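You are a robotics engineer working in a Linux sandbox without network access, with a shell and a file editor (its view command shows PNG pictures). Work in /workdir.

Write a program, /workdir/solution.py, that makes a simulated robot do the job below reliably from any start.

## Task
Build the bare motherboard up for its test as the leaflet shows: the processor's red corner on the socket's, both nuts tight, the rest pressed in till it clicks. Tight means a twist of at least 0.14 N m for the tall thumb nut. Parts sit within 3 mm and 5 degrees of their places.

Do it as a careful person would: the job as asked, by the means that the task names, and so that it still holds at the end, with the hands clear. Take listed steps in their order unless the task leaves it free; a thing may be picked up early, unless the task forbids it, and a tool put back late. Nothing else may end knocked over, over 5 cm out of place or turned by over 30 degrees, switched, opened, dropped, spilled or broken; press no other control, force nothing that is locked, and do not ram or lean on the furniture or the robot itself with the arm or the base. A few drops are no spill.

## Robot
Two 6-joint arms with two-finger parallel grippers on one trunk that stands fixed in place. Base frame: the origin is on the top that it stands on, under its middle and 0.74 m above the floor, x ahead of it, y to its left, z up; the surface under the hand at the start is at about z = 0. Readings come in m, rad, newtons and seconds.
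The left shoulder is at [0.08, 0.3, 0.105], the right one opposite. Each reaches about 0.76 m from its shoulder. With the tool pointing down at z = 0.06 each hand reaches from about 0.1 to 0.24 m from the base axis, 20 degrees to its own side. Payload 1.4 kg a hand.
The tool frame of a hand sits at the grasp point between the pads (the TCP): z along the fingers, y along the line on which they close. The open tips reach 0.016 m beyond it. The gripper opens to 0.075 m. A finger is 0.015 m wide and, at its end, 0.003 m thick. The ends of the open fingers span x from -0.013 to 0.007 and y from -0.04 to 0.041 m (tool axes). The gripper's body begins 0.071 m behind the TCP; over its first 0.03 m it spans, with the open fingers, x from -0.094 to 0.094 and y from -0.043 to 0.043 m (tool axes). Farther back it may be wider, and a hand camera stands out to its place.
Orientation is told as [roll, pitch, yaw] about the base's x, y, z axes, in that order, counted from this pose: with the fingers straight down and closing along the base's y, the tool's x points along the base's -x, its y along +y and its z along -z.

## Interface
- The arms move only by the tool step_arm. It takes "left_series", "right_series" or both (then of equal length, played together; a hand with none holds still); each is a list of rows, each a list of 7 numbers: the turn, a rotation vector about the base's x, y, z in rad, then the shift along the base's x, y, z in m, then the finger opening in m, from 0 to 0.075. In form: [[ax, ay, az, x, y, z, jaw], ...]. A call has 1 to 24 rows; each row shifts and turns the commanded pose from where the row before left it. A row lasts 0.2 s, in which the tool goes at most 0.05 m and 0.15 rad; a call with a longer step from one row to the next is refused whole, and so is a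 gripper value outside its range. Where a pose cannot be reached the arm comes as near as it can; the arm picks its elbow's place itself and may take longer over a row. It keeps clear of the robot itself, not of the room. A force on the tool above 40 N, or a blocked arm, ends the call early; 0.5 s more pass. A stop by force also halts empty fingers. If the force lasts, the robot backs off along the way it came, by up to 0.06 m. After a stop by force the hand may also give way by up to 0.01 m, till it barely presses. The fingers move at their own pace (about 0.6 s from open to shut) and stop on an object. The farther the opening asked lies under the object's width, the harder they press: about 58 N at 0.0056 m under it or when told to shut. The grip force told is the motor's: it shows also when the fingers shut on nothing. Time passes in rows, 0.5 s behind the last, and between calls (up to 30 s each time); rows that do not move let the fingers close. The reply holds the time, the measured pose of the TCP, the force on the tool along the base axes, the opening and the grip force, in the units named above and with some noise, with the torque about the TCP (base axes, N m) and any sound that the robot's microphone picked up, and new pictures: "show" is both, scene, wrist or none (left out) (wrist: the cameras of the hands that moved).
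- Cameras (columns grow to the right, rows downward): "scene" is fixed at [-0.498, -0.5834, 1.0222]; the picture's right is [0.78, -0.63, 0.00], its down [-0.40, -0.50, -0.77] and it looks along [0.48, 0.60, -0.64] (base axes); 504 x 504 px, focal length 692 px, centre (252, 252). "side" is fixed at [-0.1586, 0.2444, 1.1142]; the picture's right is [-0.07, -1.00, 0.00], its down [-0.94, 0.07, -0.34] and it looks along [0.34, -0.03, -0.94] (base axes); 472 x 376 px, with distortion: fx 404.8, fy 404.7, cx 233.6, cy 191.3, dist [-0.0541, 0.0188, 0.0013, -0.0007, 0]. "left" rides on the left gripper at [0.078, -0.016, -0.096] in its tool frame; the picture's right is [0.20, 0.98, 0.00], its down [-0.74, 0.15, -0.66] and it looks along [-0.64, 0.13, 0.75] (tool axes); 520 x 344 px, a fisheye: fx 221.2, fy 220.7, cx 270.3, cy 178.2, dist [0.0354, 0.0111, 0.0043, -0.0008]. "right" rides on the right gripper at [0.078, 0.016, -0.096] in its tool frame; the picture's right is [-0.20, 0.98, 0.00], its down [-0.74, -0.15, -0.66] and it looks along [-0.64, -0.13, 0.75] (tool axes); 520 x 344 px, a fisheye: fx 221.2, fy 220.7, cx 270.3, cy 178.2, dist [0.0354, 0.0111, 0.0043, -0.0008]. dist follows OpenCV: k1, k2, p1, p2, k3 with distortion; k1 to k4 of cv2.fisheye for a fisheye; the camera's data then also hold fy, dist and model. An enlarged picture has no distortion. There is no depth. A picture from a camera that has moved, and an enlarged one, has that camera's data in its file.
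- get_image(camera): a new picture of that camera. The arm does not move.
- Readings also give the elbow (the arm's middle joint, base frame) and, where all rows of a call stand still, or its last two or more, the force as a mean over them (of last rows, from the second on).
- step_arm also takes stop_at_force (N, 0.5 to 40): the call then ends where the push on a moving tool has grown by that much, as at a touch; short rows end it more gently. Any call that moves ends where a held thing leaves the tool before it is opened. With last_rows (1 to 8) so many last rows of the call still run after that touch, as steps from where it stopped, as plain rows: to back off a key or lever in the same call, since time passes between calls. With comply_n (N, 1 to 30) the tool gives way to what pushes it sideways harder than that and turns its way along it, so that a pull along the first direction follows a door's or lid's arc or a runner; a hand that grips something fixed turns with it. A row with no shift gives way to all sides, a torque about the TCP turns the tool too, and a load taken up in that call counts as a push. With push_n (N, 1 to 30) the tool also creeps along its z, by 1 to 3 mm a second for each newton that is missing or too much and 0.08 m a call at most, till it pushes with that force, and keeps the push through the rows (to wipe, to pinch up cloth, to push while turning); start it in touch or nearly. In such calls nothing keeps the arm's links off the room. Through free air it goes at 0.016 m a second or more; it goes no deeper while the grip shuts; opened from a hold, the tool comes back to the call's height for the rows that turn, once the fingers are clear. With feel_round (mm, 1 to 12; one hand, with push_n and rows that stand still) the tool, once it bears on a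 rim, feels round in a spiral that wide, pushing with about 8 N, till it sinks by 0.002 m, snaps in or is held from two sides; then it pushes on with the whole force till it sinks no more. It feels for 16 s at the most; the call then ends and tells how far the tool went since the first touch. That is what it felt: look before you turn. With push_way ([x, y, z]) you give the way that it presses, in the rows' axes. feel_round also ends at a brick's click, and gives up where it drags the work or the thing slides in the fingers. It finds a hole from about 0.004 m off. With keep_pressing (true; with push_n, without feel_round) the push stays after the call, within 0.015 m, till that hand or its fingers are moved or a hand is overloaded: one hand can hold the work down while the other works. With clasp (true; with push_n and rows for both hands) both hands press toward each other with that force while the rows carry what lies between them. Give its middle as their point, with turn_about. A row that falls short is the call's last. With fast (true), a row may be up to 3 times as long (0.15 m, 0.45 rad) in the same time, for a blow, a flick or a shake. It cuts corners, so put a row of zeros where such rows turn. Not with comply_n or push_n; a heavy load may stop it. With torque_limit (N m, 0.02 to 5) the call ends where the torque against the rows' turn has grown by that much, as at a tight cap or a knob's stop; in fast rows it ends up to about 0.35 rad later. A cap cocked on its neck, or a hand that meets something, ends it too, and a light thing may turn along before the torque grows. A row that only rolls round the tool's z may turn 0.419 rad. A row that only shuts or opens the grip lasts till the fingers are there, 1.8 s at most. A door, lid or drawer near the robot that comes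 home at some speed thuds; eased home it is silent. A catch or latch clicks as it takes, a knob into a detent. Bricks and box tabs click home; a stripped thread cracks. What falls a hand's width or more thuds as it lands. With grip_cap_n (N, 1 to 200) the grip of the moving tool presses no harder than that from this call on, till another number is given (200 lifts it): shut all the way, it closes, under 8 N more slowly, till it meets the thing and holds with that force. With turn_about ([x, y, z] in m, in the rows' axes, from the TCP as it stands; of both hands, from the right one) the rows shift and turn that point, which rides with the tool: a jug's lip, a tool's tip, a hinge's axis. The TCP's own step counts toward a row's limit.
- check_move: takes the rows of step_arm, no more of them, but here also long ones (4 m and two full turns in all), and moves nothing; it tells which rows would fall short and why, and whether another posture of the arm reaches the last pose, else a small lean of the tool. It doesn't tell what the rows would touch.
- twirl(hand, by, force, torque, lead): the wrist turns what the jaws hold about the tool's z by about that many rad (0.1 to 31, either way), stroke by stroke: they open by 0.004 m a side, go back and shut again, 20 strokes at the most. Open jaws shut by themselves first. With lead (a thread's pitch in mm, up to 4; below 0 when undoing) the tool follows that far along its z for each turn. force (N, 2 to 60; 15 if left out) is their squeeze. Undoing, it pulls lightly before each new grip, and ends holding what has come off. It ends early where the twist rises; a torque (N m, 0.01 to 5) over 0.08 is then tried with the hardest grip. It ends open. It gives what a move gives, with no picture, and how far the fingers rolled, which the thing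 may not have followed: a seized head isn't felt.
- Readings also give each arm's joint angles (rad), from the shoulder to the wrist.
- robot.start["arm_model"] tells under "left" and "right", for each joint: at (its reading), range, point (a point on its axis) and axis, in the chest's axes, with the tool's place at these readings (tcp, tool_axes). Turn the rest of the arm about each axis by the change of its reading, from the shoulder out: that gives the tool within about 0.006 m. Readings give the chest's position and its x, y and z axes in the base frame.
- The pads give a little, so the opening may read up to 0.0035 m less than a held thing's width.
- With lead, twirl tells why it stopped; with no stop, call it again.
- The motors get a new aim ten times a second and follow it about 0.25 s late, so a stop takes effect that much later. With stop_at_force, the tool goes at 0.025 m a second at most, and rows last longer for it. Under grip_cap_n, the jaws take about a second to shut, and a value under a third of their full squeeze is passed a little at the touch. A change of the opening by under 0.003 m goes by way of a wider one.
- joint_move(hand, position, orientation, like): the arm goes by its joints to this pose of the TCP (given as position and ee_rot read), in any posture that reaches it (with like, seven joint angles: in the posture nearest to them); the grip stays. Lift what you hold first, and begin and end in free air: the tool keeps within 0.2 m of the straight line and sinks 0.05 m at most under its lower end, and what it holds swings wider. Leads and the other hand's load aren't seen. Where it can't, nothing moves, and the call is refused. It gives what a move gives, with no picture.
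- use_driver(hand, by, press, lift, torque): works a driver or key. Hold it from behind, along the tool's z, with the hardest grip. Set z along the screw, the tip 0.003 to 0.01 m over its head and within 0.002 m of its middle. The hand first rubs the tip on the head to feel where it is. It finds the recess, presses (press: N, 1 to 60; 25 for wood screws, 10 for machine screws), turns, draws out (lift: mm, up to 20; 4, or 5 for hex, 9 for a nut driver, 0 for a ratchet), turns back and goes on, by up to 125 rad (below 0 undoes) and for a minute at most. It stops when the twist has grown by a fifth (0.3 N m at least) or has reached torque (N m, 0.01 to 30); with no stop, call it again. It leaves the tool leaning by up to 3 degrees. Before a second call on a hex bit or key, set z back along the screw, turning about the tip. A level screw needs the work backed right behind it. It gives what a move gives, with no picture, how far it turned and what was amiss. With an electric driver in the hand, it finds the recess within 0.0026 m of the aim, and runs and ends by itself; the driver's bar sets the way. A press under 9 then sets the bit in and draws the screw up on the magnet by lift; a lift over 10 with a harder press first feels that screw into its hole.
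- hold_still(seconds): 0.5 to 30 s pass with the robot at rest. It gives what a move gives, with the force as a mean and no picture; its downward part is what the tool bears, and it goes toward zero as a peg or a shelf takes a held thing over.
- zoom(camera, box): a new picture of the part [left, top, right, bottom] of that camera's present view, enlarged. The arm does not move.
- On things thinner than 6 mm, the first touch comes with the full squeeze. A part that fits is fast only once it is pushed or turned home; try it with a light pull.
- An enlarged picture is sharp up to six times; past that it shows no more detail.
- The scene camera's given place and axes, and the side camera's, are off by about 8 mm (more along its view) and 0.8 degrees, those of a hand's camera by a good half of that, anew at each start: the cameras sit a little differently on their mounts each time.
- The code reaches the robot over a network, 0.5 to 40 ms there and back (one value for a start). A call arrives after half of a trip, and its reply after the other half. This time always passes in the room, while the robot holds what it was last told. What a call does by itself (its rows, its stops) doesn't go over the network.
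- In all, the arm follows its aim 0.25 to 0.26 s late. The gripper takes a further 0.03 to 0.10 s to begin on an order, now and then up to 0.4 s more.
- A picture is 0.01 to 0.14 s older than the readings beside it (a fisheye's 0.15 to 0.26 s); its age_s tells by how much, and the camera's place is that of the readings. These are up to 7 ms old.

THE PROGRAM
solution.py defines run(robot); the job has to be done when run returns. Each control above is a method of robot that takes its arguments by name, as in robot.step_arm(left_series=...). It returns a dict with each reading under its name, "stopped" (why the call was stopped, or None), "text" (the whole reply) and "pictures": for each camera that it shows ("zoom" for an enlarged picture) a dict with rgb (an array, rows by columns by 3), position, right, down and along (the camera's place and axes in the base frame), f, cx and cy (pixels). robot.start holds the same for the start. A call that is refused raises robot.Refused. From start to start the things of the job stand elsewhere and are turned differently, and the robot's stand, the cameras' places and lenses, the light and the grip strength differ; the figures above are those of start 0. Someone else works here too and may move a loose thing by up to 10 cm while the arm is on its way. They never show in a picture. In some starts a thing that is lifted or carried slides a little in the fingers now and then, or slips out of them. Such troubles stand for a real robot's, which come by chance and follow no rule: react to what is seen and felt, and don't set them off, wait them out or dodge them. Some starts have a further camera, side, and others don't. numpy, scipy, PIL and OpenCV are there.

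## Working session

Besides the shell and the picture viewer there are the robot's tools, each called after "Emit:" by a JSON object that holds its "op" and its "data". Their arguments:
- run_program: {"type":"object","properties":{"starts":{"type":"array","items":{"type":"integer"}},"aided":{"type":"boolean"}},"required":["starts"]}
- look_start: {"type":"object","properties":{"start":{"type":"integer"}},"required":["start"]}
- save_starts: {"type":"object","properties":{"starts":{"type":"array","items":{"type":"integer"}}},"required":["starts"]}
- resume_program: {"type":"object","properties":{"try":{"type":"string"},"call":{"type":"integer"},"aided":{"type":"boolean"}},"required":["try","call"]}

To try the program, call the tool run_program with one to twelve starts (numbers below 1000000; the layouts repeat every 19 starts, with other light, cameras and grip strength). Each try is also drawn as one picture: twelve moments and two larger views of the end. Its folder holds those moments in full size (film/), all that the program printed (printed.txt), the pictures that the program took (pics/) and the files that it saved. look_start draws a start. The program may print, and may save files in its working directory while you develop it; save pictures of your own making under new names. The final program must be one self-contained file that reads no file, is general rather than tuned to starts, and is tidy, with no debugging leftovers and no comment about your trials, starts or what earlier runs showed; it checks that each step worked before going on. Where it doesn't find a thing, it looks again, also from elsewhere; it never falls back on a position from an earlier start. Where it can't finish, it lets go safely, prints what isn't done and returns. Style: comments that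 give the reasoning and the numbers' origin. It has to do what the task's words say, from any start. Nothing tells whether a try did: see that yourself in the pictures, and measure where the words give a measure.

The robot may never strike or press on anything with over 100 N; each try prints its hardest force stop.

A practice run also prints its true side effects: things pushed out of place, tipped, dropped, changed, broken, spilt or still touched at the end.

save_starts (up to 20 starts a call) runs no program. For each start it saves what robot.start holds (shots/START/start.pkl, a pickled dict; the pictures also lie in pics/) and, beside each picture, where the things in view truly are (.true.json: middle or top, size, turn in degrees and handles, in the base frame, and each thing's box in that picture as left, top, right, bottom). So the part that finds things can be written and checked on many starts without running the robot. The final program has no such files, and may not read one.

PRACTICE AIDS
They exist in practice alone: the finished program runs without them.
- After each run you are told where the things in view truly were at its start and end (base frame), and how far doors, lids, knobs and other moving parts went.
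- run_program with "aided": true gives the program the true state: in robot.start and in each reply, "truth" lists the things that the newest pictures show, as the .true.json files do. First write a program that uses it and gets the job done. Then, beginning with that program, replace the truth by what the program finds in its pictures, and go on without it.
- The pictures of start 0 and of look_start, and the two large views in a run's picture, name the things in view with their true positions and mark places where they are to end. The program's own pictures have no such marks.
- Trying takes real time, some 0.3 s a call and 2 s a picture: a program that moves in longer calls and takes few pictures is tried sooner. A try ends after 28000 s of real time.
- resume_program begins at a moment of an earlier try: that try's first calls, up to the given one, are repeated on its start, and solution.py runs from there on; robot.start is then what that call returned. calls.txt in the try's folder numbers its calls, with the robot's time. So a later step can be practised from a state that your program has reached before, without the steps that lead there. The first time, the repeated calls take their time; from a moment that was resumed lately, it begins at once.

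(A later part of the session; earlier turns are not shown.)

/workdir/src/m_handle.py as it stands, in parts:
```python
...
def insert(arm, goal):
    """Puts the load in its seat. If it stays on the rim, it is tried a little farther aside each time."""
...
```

```bash
cd /workdir; cat src/k_bench.py src/l_plan.py
```

```text
from j_arm import *


# ---------------------------------------------------------------------------------------------
# The bench: the robot, and what is known of the things on the table
# ---------------------------------------------------------------------------------------------

class Thing:
    """One part: its pose and that pose's covariance, where known. `shunned` is an added cost of
    each arm's grips that went wrong, `setbacks` how often it went wrong since it was picked up."""

    def __init__(self, kind):
        self.kind, self.shape, self.name = kind, kind.shape, kind.name
        self.pose = self.doubt = None
        self.shunned, self.setbacks = np.zeros((2, 1)), 0

    @property
    def middle(self):
        return apply(self.pose, self.shape.middle)

    def points(self, reach=0.0):
        return around(apply(self.pose, self.shape.edge_points[:40]), reach)


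class Bench:
    """`base` is the robot's base frame in the world, `clicks` how many have been heard so far, and
    `unseen` the room that the arms keep out of while a part may be anywhere."""

    def __init__(self, robot):
        self.robot, self.random = robot, np.random.default_rng(0)
        self.arms = [Arm(self, side) for side in ('left', 'right')]
        self.things = [Thing(kind) for kind in KINDS for _ in kind.seats]
        self.base, self.still, self.clicks = np.eye(4), True, 0
        self.unseen = [(UNSEEN, np.eye(4))]
        self.log = getattr(robot, 'log', None)  # DEV

    def other(self, arm):
        return self.arms[arm is self.arms[0]]

    def holder(self, thing):
        return next((arm for arm in self.arms if arm.load is thing), None)

    def call(self, control, **arguments):
        reply = getattr(self.robot, control)(**arguments)
        for arm in self.arms:
            arm.note(reply)
            if arm.load:
                arm.load.pose = arm.tool @ arm.hold
        self.still = control == 'hold_still'
        self.clicks += bool(re.search('heard:.*(snap|click)', reply['text']))
        return reply

    def wait(self):
        """A hand's picture is a quarter of a second old, so the arm must have stood that long."""
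        if not self.still:
            self.call('hold_still', seconds=0.5)

    def zoom(self, camera, first, last):
        """The enlarged picture between two corners, in pixels from the camera's centre."""
        lens = self.robot.start['pictures'][camera]
        centre, size = np.array([lens['cx'], lens['cy']]), np.array(lens['rgb'].shape[1::-1])
        half = np.clip((last - first) / 2, size[0] / 16, size / 2)
        middle = np.clip(centre + (first + last) / 2, half, size - half)
        box = [int(edge) for edge in np.r_[middle - half, middle + half]]
        return self.robot.zoom(camera=camera, box=box)['pictures']['zoom']

    def bodies(self, *without):
        """The (shape, pose) of everything known, but for these things, and these arms with their loads."""
        without += tuple(arm.load for arm in self.arms if arm in without)
        bodies = STATION + [(MAST, self.base)]
        for arm in self.arms:
            bodies.append((FOOT, self.base @ pose(arm.linkage.foot)))
            bodies += [] if arm in without else arm.bodies(arm.q)
        return bodies + [(thing.shape, thing.pose) for thing in self.things
                         if thing.pose is not None and thing not in without]

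    def find_board(self):
        """Sets the world frame roughly, by the colours in the first picture that shows the board."""
        best = np.eye(4), 0.0
        for camera in (None, 'scene', 'left', 'right'):
            picture = self.zoom(camera, -170, 170) if camera else self.robot.start['pictures']['scene']
            best = max(best, board_by_colour(View(picture, camera_pose(picture), None)), key=lambda find: find[1])
            if best[1] > 0.35:
                break
        if best[1] < 0.15:
            raise Trouble('no camera shows the board')
        self.base = inv(best[0])
        for arm in self.arms:
            arm.calibration.told_base = self.base
            arm.tool = arm.calibration.tool(arm.q)

    def calibrate(self, arm):
        """Looks at the board from one side after another, till the arm's errors are known."""
        corners, eyes, sights = BOARD.edge_points[:60], [], arm.calibration.sights
        self.other(arm).park()
        for _ in range(18):
            q = arm.viewpoint(corners, 0.23, eyes)[0]
            if q is None:
                continue
            arm.travel(q)
            view = arm.view(corners if sights else around(corners, 0.05))
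            eyes.append(view.eye)
            found = anchor(view, 40 if len(sights) > 2 else 300)
            if not found and not sights:
                rough = board_by_colour(view)[0]
                view.camera = inv(rough) @ view.camera
                found = norm(rough[:3, 3]) < 0.1 and anchor(view, 300)
            self.log('sight', arm.side, found, view=view, thing=(BOARD, np.eye(4)))
            if found:
                arm.learn_from(view)
            if len(sights) >= 10:
                return
        raise Trouble('the %s hand does not see the board well' % arm.side)

    def place_stand(self):
        """The readings are true in the first postures, so the hands' places then give the stand's."""
        read, true = (np.array([getattr(arm, model).tool(arm.first_q)[:3, 3] * [1, 1, 0] for arm in self.arms])
                      for model in ('linkage', 'calibration'))
        a, b = read[0] - read[1], true[0] - true[1]
        turn = rot(Z * np.arctan2(np.cross(a, b)[2], a @ b))
        self.base = pose(true.mean(0) - turn @ read.mean(0), turn)

    def places(self, arm):
        """Points over the free table that are nearer to this arm than to the other."""
        places = np.array(list(itertools.product(np.arange(-270, 241, 30), np.arange(-420, 461, 30), [20]))) * MM
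        fixed = [body for body in self.bodies(*self.arms) if body[0] in (SURROUNDINGS, MAST, FOOT)]
        places = places[clearance(places[:, None], 0.0, fixed) > 0]
        places[covers(BOARD, places), 2] += PCB_TOP * MM
        own, other = (norm(places - apply(self.base, a.linkage.foot)) for a in (arm, self.other(arm)))
        return places[own < other]

    def survey(self, arm, places):
        """Views in which each of these places shows from two sides, at a millimetre a pixel."""
        wanted, views, shown = np.ones(len(places)), [], []
        patches = norm(places[:, None] - places) < 0.13
        while (patches @ wanted).max(initial=0) > 3:
            gains = patches @ wanted
            patch = patches[np.argmax(np.sqrt(gains) - 10 * norm(places - arm.tool[:3, 3]) - 99 * (gains <= 3))]
            patch = patch & (wanted > 0.1 * wanted[patch].max())
            earlier = [view.eye for view, mask in zip(views, shown) if mask[patch].mean() > 0.3]
            self.other(arm).park()
            q = arm.viewpoint(places[patch], 0.27, earlier)[0]
            wanted[patch] *= 0.6
            if q is None:
                continue
            arm.travel(q)
            view = arm.view(around(places[patch], 0.08))
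            mask = (view.holds(view.pixels(places), 20) & ~view.blocked(places)
                    & (norm(places - view.eye) < 1.3 * MM * view.f))
            wanted[mask] *= np.where(patch, 0.33, 0.2)[mask]
            views.append(view)
            shown.append(mask)
            self.log('survey', arm.side, patch.sum(), mask.sum(), view.f, view=view)
        return views

    def search(self, things, middle=np.zeros(3), reach=np.inf):
        """Surveys the table this far round a point, and seeks these things in the views."""
        for arm in self.arms:
            arm.park()
        for thing in things:
            thing.pose = None
        self.unseen, evidence = [(UNSEEN, np.eye(4))], []
        for arm in self.arms:
            places = self.places(arm)
            evidence += map(Evidence, self.survey(arm, places[norm((places - middle)[:, :2]) < reach]))
        self.unseen = []

        def accept(thing, sighting, least):
            self.log('found', thing.name, sighting.quality, sighting.merit, at=(thing, sighting.pose))
            if sighting.quality > least:
                thing.pose, thing.doubt = sighting.pose, sighting.doubt
                for each in evidence:
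                    each.pass_over(thing.shape, thing.pose)

        for thing in things:
            for place in thing.kind.holders:
                if thing.pose is None and all(norm(frame[:3, 3] - place) > 0.01 for _, frame in self.bodies()):
                    accept(thing, best_of(sight(evidence, thing.shape, guess, spread(0.02, 0.7 * MM))
                                          for guess in pose(place) @ SPINS[::2]), 0.6)
        # A small part can look like a bit of a large one, and the white button like many things.
        for thing in sorted(things, key=lambda thing: (thing.kind is BUTTON, -looks(thing.shape)[3].mean())):
            if thing.pose is None and evidence:
                accept(thing, seek(evidence, thing.kind, self.random), 0.5)

    def close_views(self, thing):
        """Close views of a thing, from one side after another: first two, then three, then four."""
        evidence = []
        for _ in range(4):
            eyes = [each.view.eye for each in evidence]
            choices = [arm.viewpoint(thing.points(), 0.12 + thing.shape.radius, eyes, [thing], 45 * DEG) + (arm,)
                       for arm in self.arms]
            q, _, arm = min(choices, key=lambda choice: choice[1])
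            if q is None:
                continue
            self.other(arm).park()
            arm.travel(q)
            view = arm.view(around(thing.middle, 1.2 * thing.shape.radius + 20 * MM), thing)
            if covers(BOARD, thing.middle):
                wide = arm.view(around(thing.middle, 0.09))
                if anchor(wide):
                    view.camera, view.doubt = wide.camera, wide.doubt
            evidence.append(Evidence(view))
            if len(evidence) > 1:
                yield evidence

    def inspect(self, thing):
        """Measures a loose thing from near by. Tells whether it is there."""
        sighting, evidence = Sighting(), []
        for evidence in self.close_views(thing):
            sighting = seek(evidence, thing.kind, self.random, thing.pose)
            if not 0.45 < sighting.quality < 0.75:
                break
        for each in evidence:  # DEV
            self.log('inspect', thing.name, sighting.quality, sighting.merit, at=(thing, sighting.pose), view=each.view)
        if sighting.quality > 0.55:
            thing.pose, thing.doubt = sighting.pose, sighting.doubt
        return sighting.quality > 0.55

    def locate(self, thing):
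        """Finds a loose thing where it was, or as far off as someone may have moved it, or anywhere."""
        last = None if thing.pose is None else thing.middle
        if last is not None and self.inspect(thing):
            return
        for area in ([] if last is None else [(last, 0.15)]) + [(), ()]:
            self.search([thing], *area)
            if thing.pose is not None and self.inspect(thing):
                return
        raise Trouble('it is nowhere to be seen')
from k_bench import *


# ---------------------------------------------------------------------------------------------
# Planning the grips that take a part from where it lies to its seat. Costs stand for risk: about
# 0.5 for a good grip, about 1 for a millimetre of clearance, 2.5 for a change of grip.
# ---------------------------------------------------------------------------------------------

STANDOFF = 30 * MM  # a hand comes and goes this far along its fingers
SLACK = 5 * MM      # and is opened this much wider than its grip
HOVER = 15 * MM     # a part comes and goes this far above where it meets its socket
REGRIP = 2.5


def backed(tool, by=STANDOFF):
    return tool @ pose(-by * Z)


def gap_cost(gap):
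    return np.where(gap > -0.2 * MM, 1.5 / (np.maximum(gap / MM, -0.2) + 0.5), np.inf)


def posture_costs(arm, tools):
    """The postures for these tool poses, and a cost that grows near a joint's end or the guard."""
    q, room = arm.calibration.posture(tools)
    guard = guard_gap(arm.linkage, q)
    costs = 0.05 / np.maximum(room, 0.04) + np.exp(-guard / (12 * MM))
    return q, np.where((room > 0.04) & (guard > -15 * MM), costs, np.inf)


def visit(tool, lift):
    """The tool's poses as it comes to a grip and lifts the part."""
    return np.stack([backed(tool, share * STANDOFF) for share in (1, 0.6, 0.3, 0)] + [shifted(tool, lift * Z)], -3)


def reach_costs(bench, thing, frame, lift=STANDOFF):
    """For each arm and grip, the cost of getting the hand to the part at this pose, and both away."""
    tools, widths, _ = thing.kind.grips
    costs = np.full((2, len(tools)), np.inf)
    downward = np.flatnonzero((frame @ tools)[:, 2, 2] < -0.4)
    at = frame @ tools[downward]
    for arm, row in zip(bench.arms, costs):
        q, strain = posture_costs(arm, visit(at, lift))
        within = np.isfinite(strain).all(1)
        if within.any():
            grips = downward[within]
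            bodies = bench.bodies(thing, *bench.arms) + bench.other(arm).bodies(arm.RESTING)
            gaps = arm.clearance(q[within], widths[grips, None] + SLACK, bodies, 8 * MM).min(1)
            row[grips] = gap_cost(gaps) + strain[within].max(1) + 1 + at[within, 2, 2]
    return costs


@lru_cache(None)
def sharing_costs(kind):
    """For each two grips, the cost of having both hands on the part at once."""
    tools, widths, _ = kind.grips
    centres = hand_centres(tools, widths + SLACK)
    # Only the fingers are placed to the millimetre; the rest of the hands keep farther apart.
    radii = HAND_RADII + np.clip(-0.15 * HAND_BALLS[:, 2], 0, 12 * MM)
    gaps = np.full((len(tools),) * 2, -1.0)
    for k, (tool, width) in enumerate(zip(tools, widths)):
        apart = np.flatnonzero(tools[:k, :3, 2] @ tool[:3, 2] < 0.55)
        if len(apart):
            gaps[k, apart] = clearance(centres[apart], radii, hand_bodies(tool, width + SLACK), 8 * MM)
    return 2 * gap_cost(np.maximum(gaps, gaps.T) - 0.5 * MM)


def meeting_pose(bench, thing, grips):
    """A pose of the part in the air at which the left and the right hand can take these grips."""
    tools, widths, _ = thing.kind.grips
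    random, count = bench.random, 4000
    places = apply(bench.base, random.uniform((0.17, -0.1, 0.13), (0.38, 0.1, 0.33), (count, 3)))
    frames = pose(places, Rotation.random(count, random).as_matrix()) @ pose(-thing.shape.middle)
    strain = np.zeros(count)
    for arm, grip in zip(bench.arms, grips):
        for by in (0, 1.5 * STANDOFF):
            strain = np.maximum(strain, posture_costs(arm, backed(frames @ tools[grip], by))[1])
            frames, strain = frames[strain < 0.4], strain[strain < 0.4]
    bodies = bench.bodies(thing, *bench.arms)
    for frame in frames[np.argsort(strain)[:30]]:
        if all(arm.clearance(arm.posture(backed(frame @ tools[grip], by)), widths[grip], bodies, 25 * MM) >= 25 * MM
               for arm, grip in zip(bench.arms, grips) for by in (0, 1.5 * STANDOFF)):
            return frame
    return None


def free_spots(bench, thing):
    """Level places on the mat or the table with room for the part and the fingers."""
    spots = np.array(list(itertools.product(np.arange(-220, 130, 15), np.arange(-310, 311, 15), [0]))) * MM
    reach = norm(thing.shape.half[:2]) + 8 * MM
    outside = (np.abs(spots - MAT.middle) - MAT.half)[:, :2].max(1)
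    spots[outside < 0, 2] = MAT_TOP * MM
    spots = spots[np.abs(outside) > reach]
    bodies = [body for body in bench.bodies(thing, *bench.arms) if body[0] not in (MAT, TABLE)]
    return spots[clearance(spots[:, None] + 10 * MM * Z, reach, bodies, 12 * MM) >= 12 * MM]


def resting_poses(bench, thing):
    """Where the part may be stood upright for a new grip: between the arms, or in front of one."""
    spots = free_spots(bench, thing)
    if not thing.kind.stands or not len(spots):
        return []
    wanted = apply(bench.base, np.array([(0.22, 0, 0), (0.25, 0.15, 0), (0.25, -0.15, 0)]))
    spots = spots[np.unique(norm(spots - wanted[:, None]).argmin(1))]
    return [pose(spot, rot(Z * yaw)) for spot in spots for yaw in np.arange(8) * np.pi / 4]


def lying_pose(arm):
    """A free place for the load as it is held: upright if it stands, else on a broad side."""
    bench, thing, random, count = arm.bench, arm.load, arm.bench.random, 4000
    places = apply(bench.base, random.uniform((0.15, -0.35, 0), (0.42, 0.35, 0), (count, 3)))
    frames = pose(places, rot(np.outer(random.uniform(0, 2 * np.pi, count), Z))) @ SIDES[random.integers(24, size=count)]
    frames = grounded(thing.shape, frames @ pose(-thing.shape.middle), True)
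    # Where the fingers reach below the part, it has that far to fall.
    hand = hand_centres(frames @ inv(arm.hold), arm.width + SLACK)
    fall = np.maximum((ground(hand) + HAND_RADII + 1 * MM - hand[..., 2]).max(1), 0)
    frames = shifted(frames, fall[:, None] * Z)
    q, strain = posture_costs(arm, visit(frames @ inv(arm.hold), STANDOFF))
    height = apply(frames, thing.shape.middle)[:, 2] - ground(places)
    costs = 5 * strain.max(1) + fall / (2 * MM) + height / (8 * MM) - 2 * thing.kind.stands * frames[:, 2, 2]
    bodies = [body for body in bench.bodies(arm) if body[0] not in (MAT, TABLE)]
    for k in np.argsort(costs)[:np.isfinite(costs).sum()]:
        if arm.clearance(q[k], arm.width + SLACK, bodies, 15 * MM, True).min() >= 15 * MM:
            return frames[k]
    raise Trouble('there is no room to put it down')


Step = namedtuple('Step', 'how arm grip pose')


def plan_grips(bench, thing, seat):
    """The cheapest chain of steps that ends in the seat, each with the part's pose in it.

    It begins with the grip of the hand that holds the part, if one does."""
    kind, holder = thing.kind, bench.holder(thing)
    tools, _, own = kind.grips
    own = own + thing.shunned
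    if holder:
        first = np.full(own.shape, np.inf)
        shift, turn = gap_between(tools, inv(holder.hold))
        first[bench.arms.index(holder), np.argmin(shift + 0.03 * turn)] = 0
    else:
        first = reach_costs(bench, thing, thing.pose)
    goals, lift = shifted(seat @ kind.turns, kind.drop * Z), kind.entry - kind.drop + HOVER
    lasts = np.array([reach_costs(bench, thing, goal, lift) for goal in goals])
    # A part goes in best from straight above its middle.
    lasts += 3 * (1 + tools[:, 2, 2]) + norm(apply(tools, 0.7 * TIP * Z)[:, :2]) / 0.04
    rests, resting, sharing = None, np.full((1, *own.shape), np.inf), np.full((len(tools),) * 2, np.inf)
    meetings = {}

    def allowed(costs, side, grip, frame, lift=STANDOFF):
        """Asks the robot about a grip, and strikes it from the costs if it is refused."""
        arm = bench.arms[side]
        q = arm.calibration.posture(visit(frame @ tools[grip], lift))[0]
        if guard_gap(arm.linkage, q).min() < 40 * MM and not arm.allows([arm.RESTING, *q]):
            bench.log('refused', arm.side, grip, guard_gap(arm.linkage, q).min() / MM)
            costs[side, grip] = np.inf
        return np.isfinite(costs[side, grip])

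    for _ in range(150):
        if rests is None and (first + own + lasts.min(0)).min() > 2 * REGRIP:
            rests, sharing = resting_poses(bench, thing), sharing_costs(kind).copy()
            resting = np.array([reach_costs(bench, thing, rest) for rest in rests] + [resting[0]])
        # ahead[k] is the cost from each grip on, with k changes of grip at the most.
        ahead = [own + lasts.min(0)]
        for _ in range(3):
            handed = np.array([(sharing + ahead[-1][1]).min(1), (sharing.T + ahead[-1][0]).min(1)])
            rested = (resting + (resting + ahead[-1]).min((1, 2), keepdims=True)).min(0)
            ahead.append(np.minimum(ahead[0], own + REGRIP + np.minimum(handed, rested)))
        total = first + ahead.pop()
        if not np.isfinite(total.min()):
            break
        side, grip = np.unravel_index(np.argmin(total), total.shape)
        chain = [] if holder else [Step('pick', bench.arms[side], grip, thing.pose)]
        sound = holder or allowed(first, side, grip, thing.pose)
        while ahead and sound:
            later = ahead.pop()
            handed = (sharing.T if side else sharing)[grip] + later[1 - side]
            rested = resting[:, side, grip, None, None] + resting + later
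            if lasts[:, side, grip].min() <= REGRIP + min(handed.min(), rested.min()):
                break
            if rested.min() < handed.min():
                rest, *taken = np.unravel_index(np.argmin(rested), rested.shape)
                sound = all(allowed(resting[rest], *each, rests[rest]) for each in ((side, grip), taken))
                side, grip = taken
                chain.append(Step('rest', bench.arms[side], grip, rests[rest]))
                continue
            pair = (np.argmin(handed), grip) if side else (grip, np.argmin(handed))
            if pair not in meetings:
                meetings[pair] = meeting_pose(bench, thing, pair)
            sound = meetings[pair] is not None
            if not sound:
                left, right = (gap_between(tools, tools[k])[1] < 0.1 for k in pair)
                sharing[np.ix_(left, right)] = np.inf
            side, grip = 1 - side, pair[1 - side]
            chain.append(Step('hand', bench.arms[side], grip, meetings[pair]))
        turn = np.argmin(lasts[:, side, grip])
        if sound and allowed(lasts[turn], side, grip, goals[turn], lift):
            bench.log('plan', thing.name, total.min(), [(s.how, s.arm.side, int(s.grip)) for s in chain])
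            return chain + [Step('seat', bench.arms[side], grip, seat @ kind.turns[turn])]
    bench.log('NO PLAN', np.isfinite(first).sum(1), np.isfinite(lasts.min(0)).sum(1))
    raise Trouble('no grip takes it to its seat')
```

```bash
cd /workdir; cat src/m_handle.py src/n_nuts.py src/o_job.py; cat dev/main.py dev/rec.py
```

```text
from l_plan import *


# ---------------------------------------------------------------------------------------------
# Handling a part
# ---------------------------------------------------------------------------------------------

# How far a part may have turned (rad) and shifted (mm) along the tool's axes: if it sits as it was
# taken, if it has slid, and if it has swung. The pads centre it and keep it flat between them.
HOLD_DOUBTS = np.array([[(0.01, 0.015, 0.005), (0.8, 0.25, 0.6)], [(0.03, 0.15, 0.01), (4, 0.3, 4)],
                        [(0.05, 0.5, 0.03), (7, 0.5, 7)]])


def holds_load(arm):
    return arm.opening > max(min(arm.width - 1 * MM, 0.8 * arm.width), 0.2 * MM)


def check_hold(arm):
    """Measures how the load sits in the fingers."""
    thing = arm.load
    arm.bench.wait()
    if not holds_load(arm):
        raise Trouble('it has slipped out of the fingers')
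    view = arm.view(thing.points(10 * MM), thing)
    guess, pads, fits = arm.tool @ arm.grasp, apply(arm.tool, 0.7 * TIP * Z), []
    for turn, shift in HOLD_DOUBTS:
        doubt = carried(carried(spread(turn, shift * MM), turn=arm.tool[:3, :3]), guess[:3, 3] - pads)
        fits.append(fit_edges(view, thing.shape, guess, doubt, 300 if fits else 30))
    slid = np.argmax([quality - 0.06 * k for k, (_, _, quality) in enumerate(fits)])
    frame, _, quality = fits[slid]
    arm.bench.log('hold', thing.name, [f[2] for f in fits], step_between(arm.grasp, inv(arm.tool) @ frame) / MM, at=(thing, frame), view=view)
    if quality < 0.35:
        raise Trouble('it does not sit in the fingers as it should')
    thing.pose, arm.hold = frame, inv(arm.tool) @ frame
    arm.grasp = arm.hold if slid else arm.grasp


def overlap(shape, tool):
    """How far a hand must back off from a grip till its fingers are past the part."""
    x, _, z = apply(inv(tool), shape.edge_points).T
    return np.max(np.interp(x / MM, (-55, -9, 10, 40), (-43, 16, 16, -43)) * MM - z)


def take(arm, thing, grip):
    """Comes to the thing, looks at it once more from there, and shuts the fingers on it."""
    tool, width = thing.kind.grips[0][grip], thing.kind.grips[1][grip]
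    arm.jaw = width + SLACK
    arm.travel(arm.posture(backed(thing.pose @ tool)))
    view = arm.view(thing.points(10 * MM), thing)
    doubt = thing.doubt + carried(view.doubt, thing.pose[:3, 3] - view.eye) + spread(0.01, 0.3 * MM)
    seen, _, quality = fit_edges(view, thing.shape, thing.pose, doubt, 100)
    arm.bench.log('take', thing.name, quality, step_between(thing.pose, seen) / MM, at=(thing, seen), view=view)
    if quality < 0.45:
        raise Trouble('it is not where it was seen')
    target = seen @ tool
    if not (arm.settle(backed(target, min(overlap(thing.shape, tool) + 6 * MM, STANDOFF)), 1.2, 1.2, 0.015)
            and arm.settle(target, 0.9, 0.6, 0.015)):
        raise Trouble('something keeps the fingers from it')
    # Shutting centres the part and squares it to the pads; the rest of the miss stays.
    miss = step_between(pose(TIP * Z), inv(target) @ arm.tool @ pose(TIP * Z)) * [1, 1, 0, 1, 0, 1]
    arm.set_jaw(0, grip_cap_n=200)
    arm.bench.log('shut', arm.opening / MM, width / MM, miss / MM)
    # The pads give by about a millimetre.
    if abs(arm.opening + 1 * MM - width) > 3 * MM or arm.opening < 0.2 * MM:
        raise Trouble('the fingers did not shut on it')
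    arm.load, arm.width = thing, arm.opening
    arm.hold = arm.grasp = inv(backed(tool @ nudged(pose(TIP * Z), miss), TIP))


def let_go(arm):
    arm.load = None
    arm.set_jaw(arm.opening + SLACK + 1 * MM)
    arm.glide(backed(arm.tool), 8 * MM)


def pick(arm, thing, grip):
    arm.bench.other(arm).park()
    take(arm, thing, grip)
    arm.shift(STANDOFF * Z, 6 * MM)
    check_hold(arm)


def set_down(arm, frame):
    thing = arm.load
    arm.travel(arm.posture(shifted(frame, STANDOFF * Z) @ inv(arm.hold)))
    arm.settle(shifted(frame, 3 * MM * Z) @ inv(arm.hold), 2, 1, 0.02)
    arm.shift(-3.5 * MM * Z, 2 * MM)
    let_go(arm)
    thing.pose, thing.doubt = frame, spread(0.03, 2 * MM)


def hand_over(taker, thing, grip, frame):
    giver = taker.bench.other(taker)
    giver.travel(giver.posture(frame @ inv(giver.hold)))
    check_hold(giver)
    camera = giver.tool @ giver.calibration.eye
    thing.doubt = (carried(giver.calibration.camera_covariance(giver.q, giver.came), thing.pose[:3, 3] - camera[:3, 3])
                   + spread(0.01, 1 * MM))
    take(taker, thing, grip)
    let_go(giver)
    giver.park()
    check_hold(taker)


def hover(arm, goal):
    """Brings the load over its seat. Gives the seat's pose as this arm has it there."""
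    thing, above = arm.load, shifted(goal, (arm.load.kind.entry + HOVER) * Z)
    arm.travel(arm.posture(above @ inv(arm.hold)))
    view = arm.view(around(goal[:3, 3], 0.09))
    if anchor(view):
        board = arm.learn_from(view)  # DEV
        arm.bench.log('board', step_between(goal, board @ goal) / MM)
        goal = board @ goal  # DEV: goal = arm.learn_from(view) @ goal
    check_hold(arm)
    lowest = arm.posture(shifted(goal, thing.kind.drop * Z) @ inv(arm.hold))
    if arm.clearance(lowest, arm.opening, arm.bench.bodies(arm)) < -1.5 * MM:
        raise Trouble('as it is held, the fingers would not let it down')
    return goal


def press_home(arm, goal):
    """Lowers the load from just over its seat and presses ever harder. Tells whether it went home."""
    bench, thing, kind, clicks = arm.bench, arm.load, arm.load.kind, arm.bench.clicks

    def height():
        return thing.pose[2, 3] - goal[2, 3]

    def upright():
        return shifted(goal, max(height(), -2 * MM) * Z) @ inv(arm.hold)

    def home():
        return bench.clicks > clicks if kind.clicks else height() - kind.drop < min(kind.entry / 2, 2.5 * MM)

    arm.shift(-min(kind.entry + 4 * MM, 9 * MM) * Z, 2.5 * MM)
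    bench.log('down', step_between(goal, thing.pose) / MM)
    if 5 * MM < height() < kind.entry - 3 * MM:  # it is on the studs
        arm.shift((kind.drop - height()) * Z, 2.5 * MM)
    # The latches take up to 14 N. A part that bears on the rim is not pressed as hard.
    for force in (3, 6, 10, 15, 20) if kind.clicks else (2, 5):
        if home() and (kind.clicks or kind.drop or force > 2) or (force > 10 and height() > kind.entry - 1.2 * MM):
            break
        arm.slide(arm.leaning(upright(), arm.hold[:3, 3], -force * Z), 4 * MM, rest=1)
        bench.log('push', force, step_between(goal, thing.pose) / MM, np.array(bench.robot.last[arm.side + '_force']))
    done = home()
    arm.glide(upright() if done else arm.tool, 4 * MM)
    return done or bench.clicks > clicks


def insert(arm, goal):
    """Puts the load in its seat. If it stays on the rim, it is tried a little farther aside each time."""
    share, way = sunflower(8)
    for aside in np.r_[[(0, 0)], 1.7 * MM * np.sqrt(share) * way]:
        aim = shifted(hover(arm, goal), np.r_[aside, 0])
        for above, sideways, upright in ((7, 1, 3), (2.3, 0.45, 1.1)):
            arm.settle(shifted(aim, (arm.load.kind.entry + above * MM) * Z) @ inv(arm.hold),
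                       sideways, upright, 0.008, arm.hold[:3, 3])
        arm.bench.log('hover', aside / MM, step_between(aim, arm.load.pose) / MM)
        if press_home(arm, aim):
            return let_go(arm)
        arm.shift((aim[2, 3] + arm.load.kind.entry + HOVER - arm.load.pose[2, 3]) * Z, 5 * MM)
    raise Trouble('it does not go into its seat')


def check_seat(bench, thing, goal):
    """Looks whether every corner of the part is down and where it belongs."""
    kind, shape, thing.pose = thing.kind, thing.shape, goal
    guesses = goal @ (SPINS[::2] if len(kind.turns) == 1 else SPINS[:1])
    # What has clicked is down; what lies on a rim is too high by its entry.
    highest = 3 * MM if kind.clicks else min(0.6 * kind.entry, 2.5 * MM)
    for evidence in bench.close_views(thing):
        seen = best_of(sight(evidence, shape, guess, spread(turn, shift * MM))
                       for guess in guesses for turn, shift in ((0.01, 0.4), (0.03, 1))[:2 - kind.clicks])
        bench.log('seated?', thing.name, seen.quality, seen.quality and step_between(goal, seen.pose) / MM, at=(thing, seen.pose), view=evidence[-1].view)
        if seen.quality > 0.45:
            off = apply(seen.pose, shape.corners) - apply(goal, shape.corners)
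            if off[:, 2].max() < highest and norm(off[:, :2]).max() < 3 * MM:
                thing.pose, thing.doubt = seen.pose, seen.doubt
                return
    raise Trouble('it is not in its seat')


def install(bench, thing, seat):
    """Takes a part to its seat from wherever it is. After two setbacks in hand it is put down first."""
    holder = bench.holder(thing)
    thing.setbacks = thing.setbacks + 1 if holder else 0
    if thing.setbacks > 1:
        set_down(holder, lying_pose(holder))
        thing.setbacks = 0
    if not thing.setbacks:
        bench.locate(thing)
    tools = thing.kind.grips[0]
    for how, arm, grip, frame in plan_grips(bench, thing, seat):
        try:
            if how == 'rest':
                set_down(bench.holder(thing), frame)
            if how == 'hand':
                hand_over(arm, thing, grip, frame)
            elif how == 'seat':
                insert(arm, frame)
                check_seat(bench, thing, frame)
            else:
                pick(arm, thing, grip)
        except Trouble:
            shift, turn = gap_between(tools, tools[grip])
            alike = np.exp(-(shift / (10 * MM)) ** 2 - (turn / 0.4) ** 2)
            thing.shunned = thing.shunned + np.outer([each is arm for each in bench.arms], alike)
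            raise


def recover(bench):
    """After trouble, empty hands draw back and park, and a hand with a load lifts it clear."""
    bench.wait()
    for arm in bench.arms:
        if arm.adrift:
            arm.renew_aim()
        if arm.load and not holds_load(arm):
            thing, arm.load = arm.load, None
            thing.pose = grounded(thing.shape, thing.pose[None], True)[0]
    for arm in sorted(bench.arms, key=lambda arm: bool(arm.load)):
        if not arm.load and arm.jaw == 0:
            arm.set_jaw(arm.opening + SLACK)
        if arm.clearance(arm.q, arm.opening, bench.bodies(arm), loaded=True) < 8 * MM:
            arm.shift(20 * MM * (Z if arm.load else -arm.tool[:3, 2]), 5 * MM)
        if not arm.load:
            arm.park()
from m_handle import *


# ---------------------------------------------------------------------------------------------
# Turning the thumb nuts
# ---------------------------------------------------------------------------------------------

PITCH = 0.7 * MM     # of the M4 studs
BAR_TOP = 46.6 * MM  # where a nut meets the cooler's bar
# The twist is read with some 0.06 N m of the wrist's friction in it, and 0.03 N m of noise. At this
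# reading the nut bears the 0.14 N m that is asked for, and half as much again.
TIGHT = 0.28


def over_nut(nut, yaws, rise=0.0):
    """Tool poses with the fingertips 7 mm down the nut's head, but above the cooler's rim."""
    tips = max(nut.pose[2, 3] + 30 * MM, 75.5 * MM)
    return pose([*nut.pose[:2, 3], tips + TIP + rise], rot(np.outer(yaws, Z)) @ np.diag([-1.0, 1, -1]))


def longest_stroke(bench, nut):
    """The arm that can turn the nut farthest at a time, and the clockwise yaws of its stroke."""
    yaws, strokes = np.arange(0, -4 * np.pi, -1 / 16), []
    for arm in bench.arms:
        q, room = arm.calibration.posture(np.array([over_nut(nut, yaws, rise) for rise in (0, 12 * MM)]))
        free = ((room > 0.04) & (guard_gap(arm.linkage, q) > 25 * MM) & (np.abs(q[..., 5]) < 1.8)).all(0)
        strokes += [(arm, run[1:]) for run in np.split(yaws, np.flatnonzero(~free))]
    arm, yaws = max(strokes, key=lambda stroke: len(stroke[1]))
    if len(yaws) < 6:
        raise Trouble('no hand can turn it')
    return arm, yaws


def stroke(arm, nut, yaws, firmly):
    """Grips the nut, turns it and goes back. A light grip slips before it can do harm; a firm one
    turns step by step and stops once the nut is tight. Gives the angle and the highest twist."""
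    def aims(rise):
        return arm.linkage.tool(arm.calibration.posture(over_nut(nut, yaws, rise))[0])

    arm.bench.other(arm).park()
    arm.jaw = 26 * MM
    arm.travel(arm.posture(over_nut(nut, yaws, 12 * MM)[0]))
    if not all(arm.settle(over_nut(nut, yaws, rise)[0], 1.3, 1.2, 0.02) for rise in (10 * MM, 0)):
        raise Trouble('something keeps the fingers from it')
    arm.set_jaw(0, grip_cap_n=200 if firmly else 10)
    turning, k, twists, highest = aims(-1.5 * MM), 0, [0.0], 0.0  # a little low, so that the thread bites
    while k < len(yaws) - 1 and highest < TIGHT:
        snug = twists[-1] > TIGHT / 2 or k < 2
        end = min(k + (1 if snug else 4) if firmly else len(yaws), len(yaws) - 1)
        arm.play(turning[end:k:-2][::-1])
        if firmly and snug:
            arm.bench.wait()  # the nut creeps on for a moment
        k, twists = end, twists + [arm.twist]
        highest = max(highest, np.mean(twists[-2:]))
    arm.bench.log('stroke', firmly, k, (np.array(twists[1:]) * 100).astype(int), arm.opening / MM)
    arm.glide(arm.tool)
    arm.set_jaw(26 * MM)
    arm.shift(12 * MM * Z)
    arm.play(aims(12 * MM)[k::-2])
    return yaws[0] - yaws[k], highest


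def run_down(bench, nut, seat):
    """Spins a nut down to just short of the bar: tight on one side alone, it would tip the cooler."""
    nut.pose = pose([*seat[:2, 3], nut.pose[2, 3]])
    arm, yaws = longest_stroke(bench, nut)
    left = 2 * (seat[2, 3] - BAR_TOP)
    while nut.pose[2, 3] > BAR_TOP + 0.7 * MM:
        if left < 0:
            raise Trouble('it does not run down its stud')
        lead = stroke(arm, nut, yaws, False)[0] / (2 * np.pi) * PITCH
        left, nut.pose = left - lead, shifted(nut.pose, -lead * Z)
        view = arm.view(around(nut.middle, 0.07), nut)
        anchor(view)
        seen, _, quality = fit_edges(view, nut.shape, nut.pose, spread(0.01, np.array([0.2, 0.2, 1]) * MM))
        bench.log('nut', quality, nut.pose[2, 3] / MM, seen[2, 3] / MM, at=(nut, seen), view=view)
        if quality > 0.5:
            nut.pose[2, 3] = (nut.pose[2, 3] + seen[2, 3]) / 2


def tighten(bench, nut):
    """Turns a nut till it is tight, or till the pads have slipped on it twice when it nearly was.
    Gives the angle that this took."""
    arm, yaws = longest_stroke(bench, nut)
    total, slipped = 0.0, 0.0
    while total < 50:  # rad: more than the whole thread
        angle, twist = stroke(arm, nut, yaws, True)
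        total, slipped = total + angle, slipped + angle * (twist > 0.8 * TIGHT)
        if twist >= TIGHT or slipped > 2 * np.pi:
            return total
    raise Trouble('a nut does not get tight')


def tighten_in_turn(bench, nuts):
    """Each nut that is tightened may ease the other, so they take turns till one hardly moves."""
    for k in range(8):
        if tighten(bench, nuts[1 - k % 2]) < 0.8 and k > 1:
            return
    raise Trouble('the nuts do not stay tight')
from n_nuts import *


# ---------------------------------------------------------------------------------------------
# The job
# ---------------------------------------------------------------------------------------------

def get_ready(bench):
    """Raises the hands, and finds the board, the arms' errors and the parts."""
    for arm in bench.arms[::-1]:
        arm.slide(nudged(arm.linkage.tool(arm.first_q), (0, -0.35, 0, 0, 0, 0.11)), 30 * MM)
    bench.find_board()
    for arm in bench.arms:
        for swing in (0, 0.6, -0.6):  # the fingers may not stand out against what lies behind them
            arm.travel(arm.RESTING + (0, 0, 0, 0, swing, 0))
            if arm.find_fingers():
                break


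def find_parts(bench):
    bench.place_stand()
    for _ in range(2):
        missing = [thing for thing in bench.things if thing.pose is None]
        if missing:
            bench.search(missing)


def fit_fan(bench, fan, cooler):
    """The fan sits in the cooler, wherever the nuts have drawn that."""
    place = min(COOLER.seats[0] @ COOLER.turns, key=lambda place: gap_between(place, cooler.pose)[1])
    install(bench, fan, cooler.pose @ inv(place) @ FAN.seats[0])


def steps(bench):
    """The leaflet's steps in their order: what each is called, and a function with its arguments."""
    def of(kind):
        return [thing for thing in bench.things if thing.kind is kind]

    yield 'finding the board', get_ready
    for arm in bench.arms:
        yield 'calibrating the %s arm' % arm.side, Bench.calibrate, arm
    yield 'finding the parts', find_parts
    for kind in KINDS:
        for thing, seat in zip(of(kind), kind.seats):
            yield ('fitting the ' + kind.name,) + ((fit_fan, thing, *of(COOLER)) if kind is FAN else (install, thing, seat))
            if kind is NUT:
                yield 'running the nut down', run_down, thing, seat
        if kind is NUT:
            yield 'tightening the nuts', tighten_in_turn, of(NUT)
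            yield 'checking the cooler', lambda bench, cooler: check_seat(bench, cooler, cooler.pose), *of(COOLER)


def persist(bench, name, action, *arguments):
    """Does a step, and after trouble begins it anew. Tells whether it was done."""
    for attempt in range(10):
        try:
            if attempt:
                recover(bench)
            action(bench, *arguments)
            return True
        except (Trouble, bench.robot.Refused) as trouble:
            bench.log('TROUBLE', name, trouble)
            print('%s: %s' % (name, trouble))
    return False


def clear_hands(bench):
    for arm in bench.arms:
        if arm.load:
            set_down(arm, lying_pose(arm))
    recover(bench)


def run(robot):
    bench = Bench(robot)
    left = list(itertools.dropwhile(lambda step: persist(bench, *step), steps(bench)))
    left += [] if persist(bench, 'clearing the hands', clear_hands) else [('clearing the hands',)]
    print('Not done: ' + ', '.join(step[0] for step in left) if left else 'The board is built up.')
"""dev harness: the job with logging, checkpoints, and going on after a failed step"""
import os; os.environ['OMP_NUM_THREADS']='1'
from rec import *
import o_job
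from o_job import *
from pcal import board_at
np.set_printoptions(precision=1,suppress=True,linewidth=250)
def go(robot,b,first=0,last=99):
    for k,step in enumerate(list(steps(b))):
        if not first<=k<=last: continue
        dump(b,'ck_%d_%d.pkl'%(k,robot.n)); b.log('STEP',k,step[0])
        if not persist(b,*step):
            b.log('FAILED',step[0]); print('FAILED',step[0]); persist(b,'clear',clear_hands)
            if k<4: return
    persist(b,'clear',clear_hands); b.log('END')
def run(robot,resume=None,last=99):
    st=int(os.getcwd().split('start')[-1].split('_')[0]); robot=Rec(robot); robot.origin=board_at(st%19); first=0
    o_job.print=lambda *a:None
    try:
        if resume:
            b=undump(resume,robot); first=int(resume.split('ck_')[1].split('_')[0])
            for x in b.arms: x.note(robot.start)
            robot.start=dict(robot.start,pictures={x.side:x.lens for x in b.arms})
        else: b=Bench(robot)
        go(robot,b,first,last)
    except Exception: robot.log('CRASH',traceback.format_exc()); raise
"""dev harness: logging robot wrapper + checkpoints"""
import sys,os,pickle,time,glob,traceback; sys.path.insert(0,'/workdir/src'); sys.path.insert(0,'/workdir/dev')
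import numpy as np, cv2
np.set_printoptions(precision=1,suppress=True,linewidth=170)
SKIP=('time_s','left_','right_','chest ','left joints allow','right joints allow','truth','stops so far')
class Rec:
    def __init__(s,robot): s._r=robot; s.start=robot.start; s.Refused=robot.Refused; s.n=0; s.f=open('log.txt','w',buffering=1); s.t=0; s.last=robot.start; s.nv=0; s.t0=time.time(); os.makedirs('v',exist_ok=True); s.all=open('replies.pkl','wb')
    def __getattr__(s,name):
        fn=getattr(s._r,name)
        def call(**kw):
            try: r=fn(**kw)
            except s.Refused as e: s.log('REFUSED',name,e); raise
            s.n+=1
            if 'time_s' in r: s.t=r['time_s']; s.last=r
            if 'truth' in r and r['truth']: s.truth=r['truth']
            pickle.dump((name,kw,{k:v for k,v in r.items() if k!='pictures'}),s.all); s.all.flush()
            extra=[l for l in (r.get('text') or '').split('\n') if l and not l.startswith(SKIP)] if name not in('zoom','get_image') and 'every row is in reach' not in r['text'] else []
            if extra or r.get('stopped'): s.log('  >',name,{k:v for k,v in kw.items() if 'series' not in k},' | '.join(extra))
            return r
        return call
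    def log(s,*a,view=None,thing=None,at=None):
        if at is not None and at[1] is not None:
            from tposes import NAMES
            th,F=at; thing=(th.shape,F); m=F[:3,:3]@th.shape.middle+F[:3,3]
            c=[(m-np.array(t['centre'])+s.origin)*1e3 for t in getattr(s,'truth',[]) if NAMES.get(t['name']) is th.kind]
            a=a+(('err',min(c,key=np.linalg.norm)) if c and a[0]!='found' else ('at',(m*1e3).astype(int)))
        if view is not None:
            s.nv+=1; a=a+('v%d'%s.nv,)
            im=((view.rgb/255)**.7*255).astype(np.uint8)
            if thing is not None:
                for u in view.edges_of(thing[0],thing[1],400)[1]:
                    u=np.round(u).astype(int); im[u[1]:u[1]+2,u[0]:u[0]+2]=(255,0,255)
            cv2.imwrite('v/%d.jpg'%s.nv,im[...,::-1],[1,90]); dump((view,thing),'v/%d.pkl'%s.nv)
        print('#%d t%.0f c%.0f'%(s.n,s.t,time.process_time()),*[round(float(x),2) if isinstance(x,(float,np.floating)) else ([round(float(y),2) for y in x] if isinstance(x,list) and x and isinstance(x[0],float) else x) for x in a],file=s.f)
def _named():
    m=sys.modules.get('f_parts'); d={}
    for k,v in vars(m).items():
        if type(v).__name__ in('Shape','Kind') and k.isupper():
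            d[k]=v
            if type(v).__name__=='Kind': d[k+'.shape']=v.shape
    return d
class P(pickle.Pickler):
    def persistent_id(s,o):
        if isinstance(o,Rec): return 'robot'
        if getattr(o,'__func__',None) is Rec.log: return 'log'
        if type(o).__name__=='View': return ('view',dict(rgb=o.rgb,f=o.f,cx=o.centre[0]+.5,cy=o.centre[1]+.5),o.camera,o.doubt,o.blockers)
        if id(o) in s.ids: return s.ids[id(o)]
        if type(o).__name__=='Shape' and len(o.solids)==4 and abs(o.corners[:,2].max()-.016)<1e-9: return ('fingers',round((o.solids[0].corners[0,1]*1e3+.16)*4)/2)
def dump(o,path):
    with open(path,'wb') as f: p=P(f); p.ids={id(v):k for k,v in _named().items()}; p.dump(o)
class U(pickle.Unpickler):
    def persistent_load(s,k):
        if k=='robot': return s.robot
        if k=='log': return s.robot.log if s.robot else (lambda *a,**k:print(*a))
        if k[0]=='view': import h_edges; return h_edges.View(*k[1:])
        if k[0]=='fingers': return sys.modules['f_parts'].finger_shape(k[1])
        return _named()[k]
def undump(path,robot=None):
    import f_parts
    with open(path,'rb') as f: u=U(f); u.robot=robot; return u.load()
def rundir(a):
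    x,y=a.split('_'); return (glob.glob('/workdir/runs/%03d_*start%s'%(int(x),y))+glob.glob('/workdir/runs/%03d_*start%s_*'%(int(x),y)))[0]
def replies(a):
    out=[]
    with open(rundir(a)+'/replies.pkl','rb') as f:
        while True:
            try: out.append(pickle.load(f))
            except EOFError: return out
def logged(a,pattern):
    import re
    d=rundir(a)
    for l in open(d+'/log.txt'):
        m=re.search(r' v(\d+)$',l)
        if m and re.search(pattern,l): yield (l,)+tuple(undump(d+'/v/%s.pkl'%m[1]))
```

```bash
cd /workdir; cat > solution.py <<'E'
import sys; sys.path.insert(0,'/workdir/dev')
import main
def run(robot): main.run(robot,last=8)
E
```

```text
(no output)
```

Emit:
{"op": "run_program", "data": {"starts": [5,6], "aided": true}}

```text
start 5: the program ran to its end; ended at 485 s after 372 calls; force stops 0; side effects: none; picture: runs/015_start5/film.png
truly, at the start (base frame, m): test processor middle [0.215, -0.103, 0.027], turned -90.0 degrees; socket frame middle [0.283, -0.193, 0.023], turned -90.0 degrees; heat sink cooler middle [0.541, -0.225, 0.016], turned -107.0 degrees; tall thumb nut middle [0.477, -0.044, 0.031], turned 124.0 degrees; tall thumb nut middle [0.374, -0.2, 0.031], turned -161.0 degrees; clip-on fan middle [0.153, -0.138, 0.015], turned -50.0 degrees; silver memory stick middle [0.469, -0.17, 0.031], turned -90.0 degrees; silver memory stick middle [0.427, -0.17, 0.031], turned -90.0 degrees; graphics card middle [0.248, 0.297, 0.018], turned 30.0 degrees; network card middle [0.214, 0.465, 0.005], turned -135.0 degrees; square heat sink middle [0.194, 0.105, 0.021], turned -13.0 degrees; long heat sink middle [0.152, 0.336, 0.011], turned 57.0 degrees; boot stick middle [0.445,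 0.247, 0.035], turned -90.0 degrees; buzzer middle [0.252, 0.235, 0.024], turned 11.0 degrees; start button plug middle [0.426, 0.297, 0.025], turned -1.0 degrees; blue staff t-shirt middle [0.327, -0.415, 0.044], its own corners (two of the hem, then the upper outer ends) [[0.233, -0.423, 0.003], [0.337, -0.397, 0.002], [0.246, -0.544, 0.012], [0.258, -0.356, 0.001]], the middle of its top edge [0.437, -0.447, 0.005], 12% lying open
truly, at the end (base frame, m): test processor middle [0.336, 0.035, 0.038], turned -90.0 degrees; socket frame middle [0.336, 0.035, 0.036], turned -90.0 degrees; heat sink cooler middle [0.335, 0.035, 0.056], turned -90.0 degrees; tall thumb nut middle [0.477, -0.044, 0.031], turned 124.0 degrees; tall thumb nut middle [0.374, -0.2, 0.031], turned -162.0 degrees; clip-on fan middle [0.153, -0.138, 0.015], turned -50.0 degrees; silver memory stick middle [0.469, -0.17, 0.031], turned -90.0 degrees; silver memory stick middle [0.427, -0.17, 0.031], turned -90.0 degrees; graphics card middle [0.248, 0.297, 0.018], turned 30.0 degrees; network card middle [0.214, 0.465, 0.005], turned -135.0 degrees; square heat sink middle [0.262, 0.161, 0.041], turned -90.0 degrees; long heat sink middle [0.385, 0.035, 0.044], turned 90.0 degrees; boot stick middle [0.445, 0.247, 0.035], turned -90.0 degrees; buzzer middle [0.252, 0.235, 0.024], turned 11.0 degrees; start button plug middle [0.426, 0.297, 0.025], turned -1.0 degrees; blue staff t-shirt middle [0.327, -0.415, 0.044], its own corners (two of the hem, then the upper outer ends) [[0.233, -0.423, 0.003], [0.337, -0.397, 0.002], [0.246, -0.544, 0.012], [0.258, -0.356, 0.001]], the middle of its top edge [0.437, -0.447, 0.005], 12% lying open

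start 6: the program ran to its end; ended at 500 s after 385 calls; force stops 0; side effects: none; picture: runs/015_start6/film.png
truly, at the start (base frame, m): test processor middle [0.215, -0.103, 0.027], turned -90.0 degrees; socket frame middle [0.283, -0.193, 0.023], turned -90.0 degrees; heat sink cooler middle [0.36, -0.193, 0.028], turned -90.0 degrees; tall thumb nut middle [0.36, -0.27, 0.019], turned 69.0 degrees; tall thumb nut middle [0.283, 0.233, 0.031], turned 134.0 degrees; clip-on fan middle [0.2, -0.237, 0.02], turned -14.0 degrees; silver memory stick middle [0.469, -0.17, 0.031], turned -90.0 degrees; silver memory stick middle [0.427, -0.17, 0.031], turned -90.0 degrees; graphics card middle [0.396, 0.445, 0.018], turned 90.0 degrees; network card middle [0.167, 0.117, 0.014], turned 20.0 degrees; square heat sink middle [0.19, 0.294, 0.021], turned 144.0 degrees; long heat sink middle [0.475, 0.181, 0.023], turned 74.0 degrees; boot stick middle [0.445, 0.247, 0.035], turned -90.0 degrees; buzzer middle [0.313, 0.448, 0.012], turned -179.0 degrees; start button plug middle [0.186, 0.025, 0.025], turned 12.0 degrees; blue staff t-shirt middle [0.327, -0.415, 0.044], its own corners (two of the hem, then the upper outer ends) [[0.233, -0.423, 0.003], [0.337, -0.397, 0.002], [0.246, -0.544, 0.012], [0.258, -0.356, 0.001]], the middle of its top edge [0.437, -0.447, 0.005], 12% lying open
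truly, at the end (base frame, m): test processor middle [0.336, 0.035, 0.038], turned -90.0 degrees; socket frame middle [0.336, 0.035, 0.036], turned -90.0 degrees; heat sink cooler middle [0.336, 0.036, 0.056], turned -90.0 degrees; tall thumb nut middle [0.36, -0.27, 0.019], turned 69.0 degrees; tall thumb nut middle [0.283, 0.233, 0.031], turned 134.0 degrees; clip-on fan middle [0.2, -0.237, 0.02], turned -14.0 degrees; silver memory stick middle [0.469, -0.17, 0.031], turned -90.0 degrees; silver memory stick middle [0.427, -0.17, 0.031], turned -90.0 degrees; graphics card middle [0.396, 0.446, 0.018], turned 90.0 degrees; network card middle [0.166, 0.117, 0.013], turned 20.0 degrees; square heat sink middle [0.262, 0.161, 0.041], turned 90.0 degrees; long heat sink middle [0.385, 0.035, 0.044], turned -90.0 degrees; boot stick middle [0.445, 0.247, 0.035], turned -90.0 degrees; buzzer middle [0.313, 0.448, 0.012], turned -179.0 degrees; start button plug middle [0.186, 0.025, 0.025], turned 12.0 degrees; blue staff t-shirt middle [0.327, -0.415, 0.044], its own corners (two of the hem, then the upper outer ends) [[0.233, -0.423, 0.003], [0.337, -0.397, 0.002], [0.246, -0.544, 0.012], [0.258, -0.356, 0.001]], the middle of its top edge [0.437, -0.447, 0.005], 12% lying open
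```

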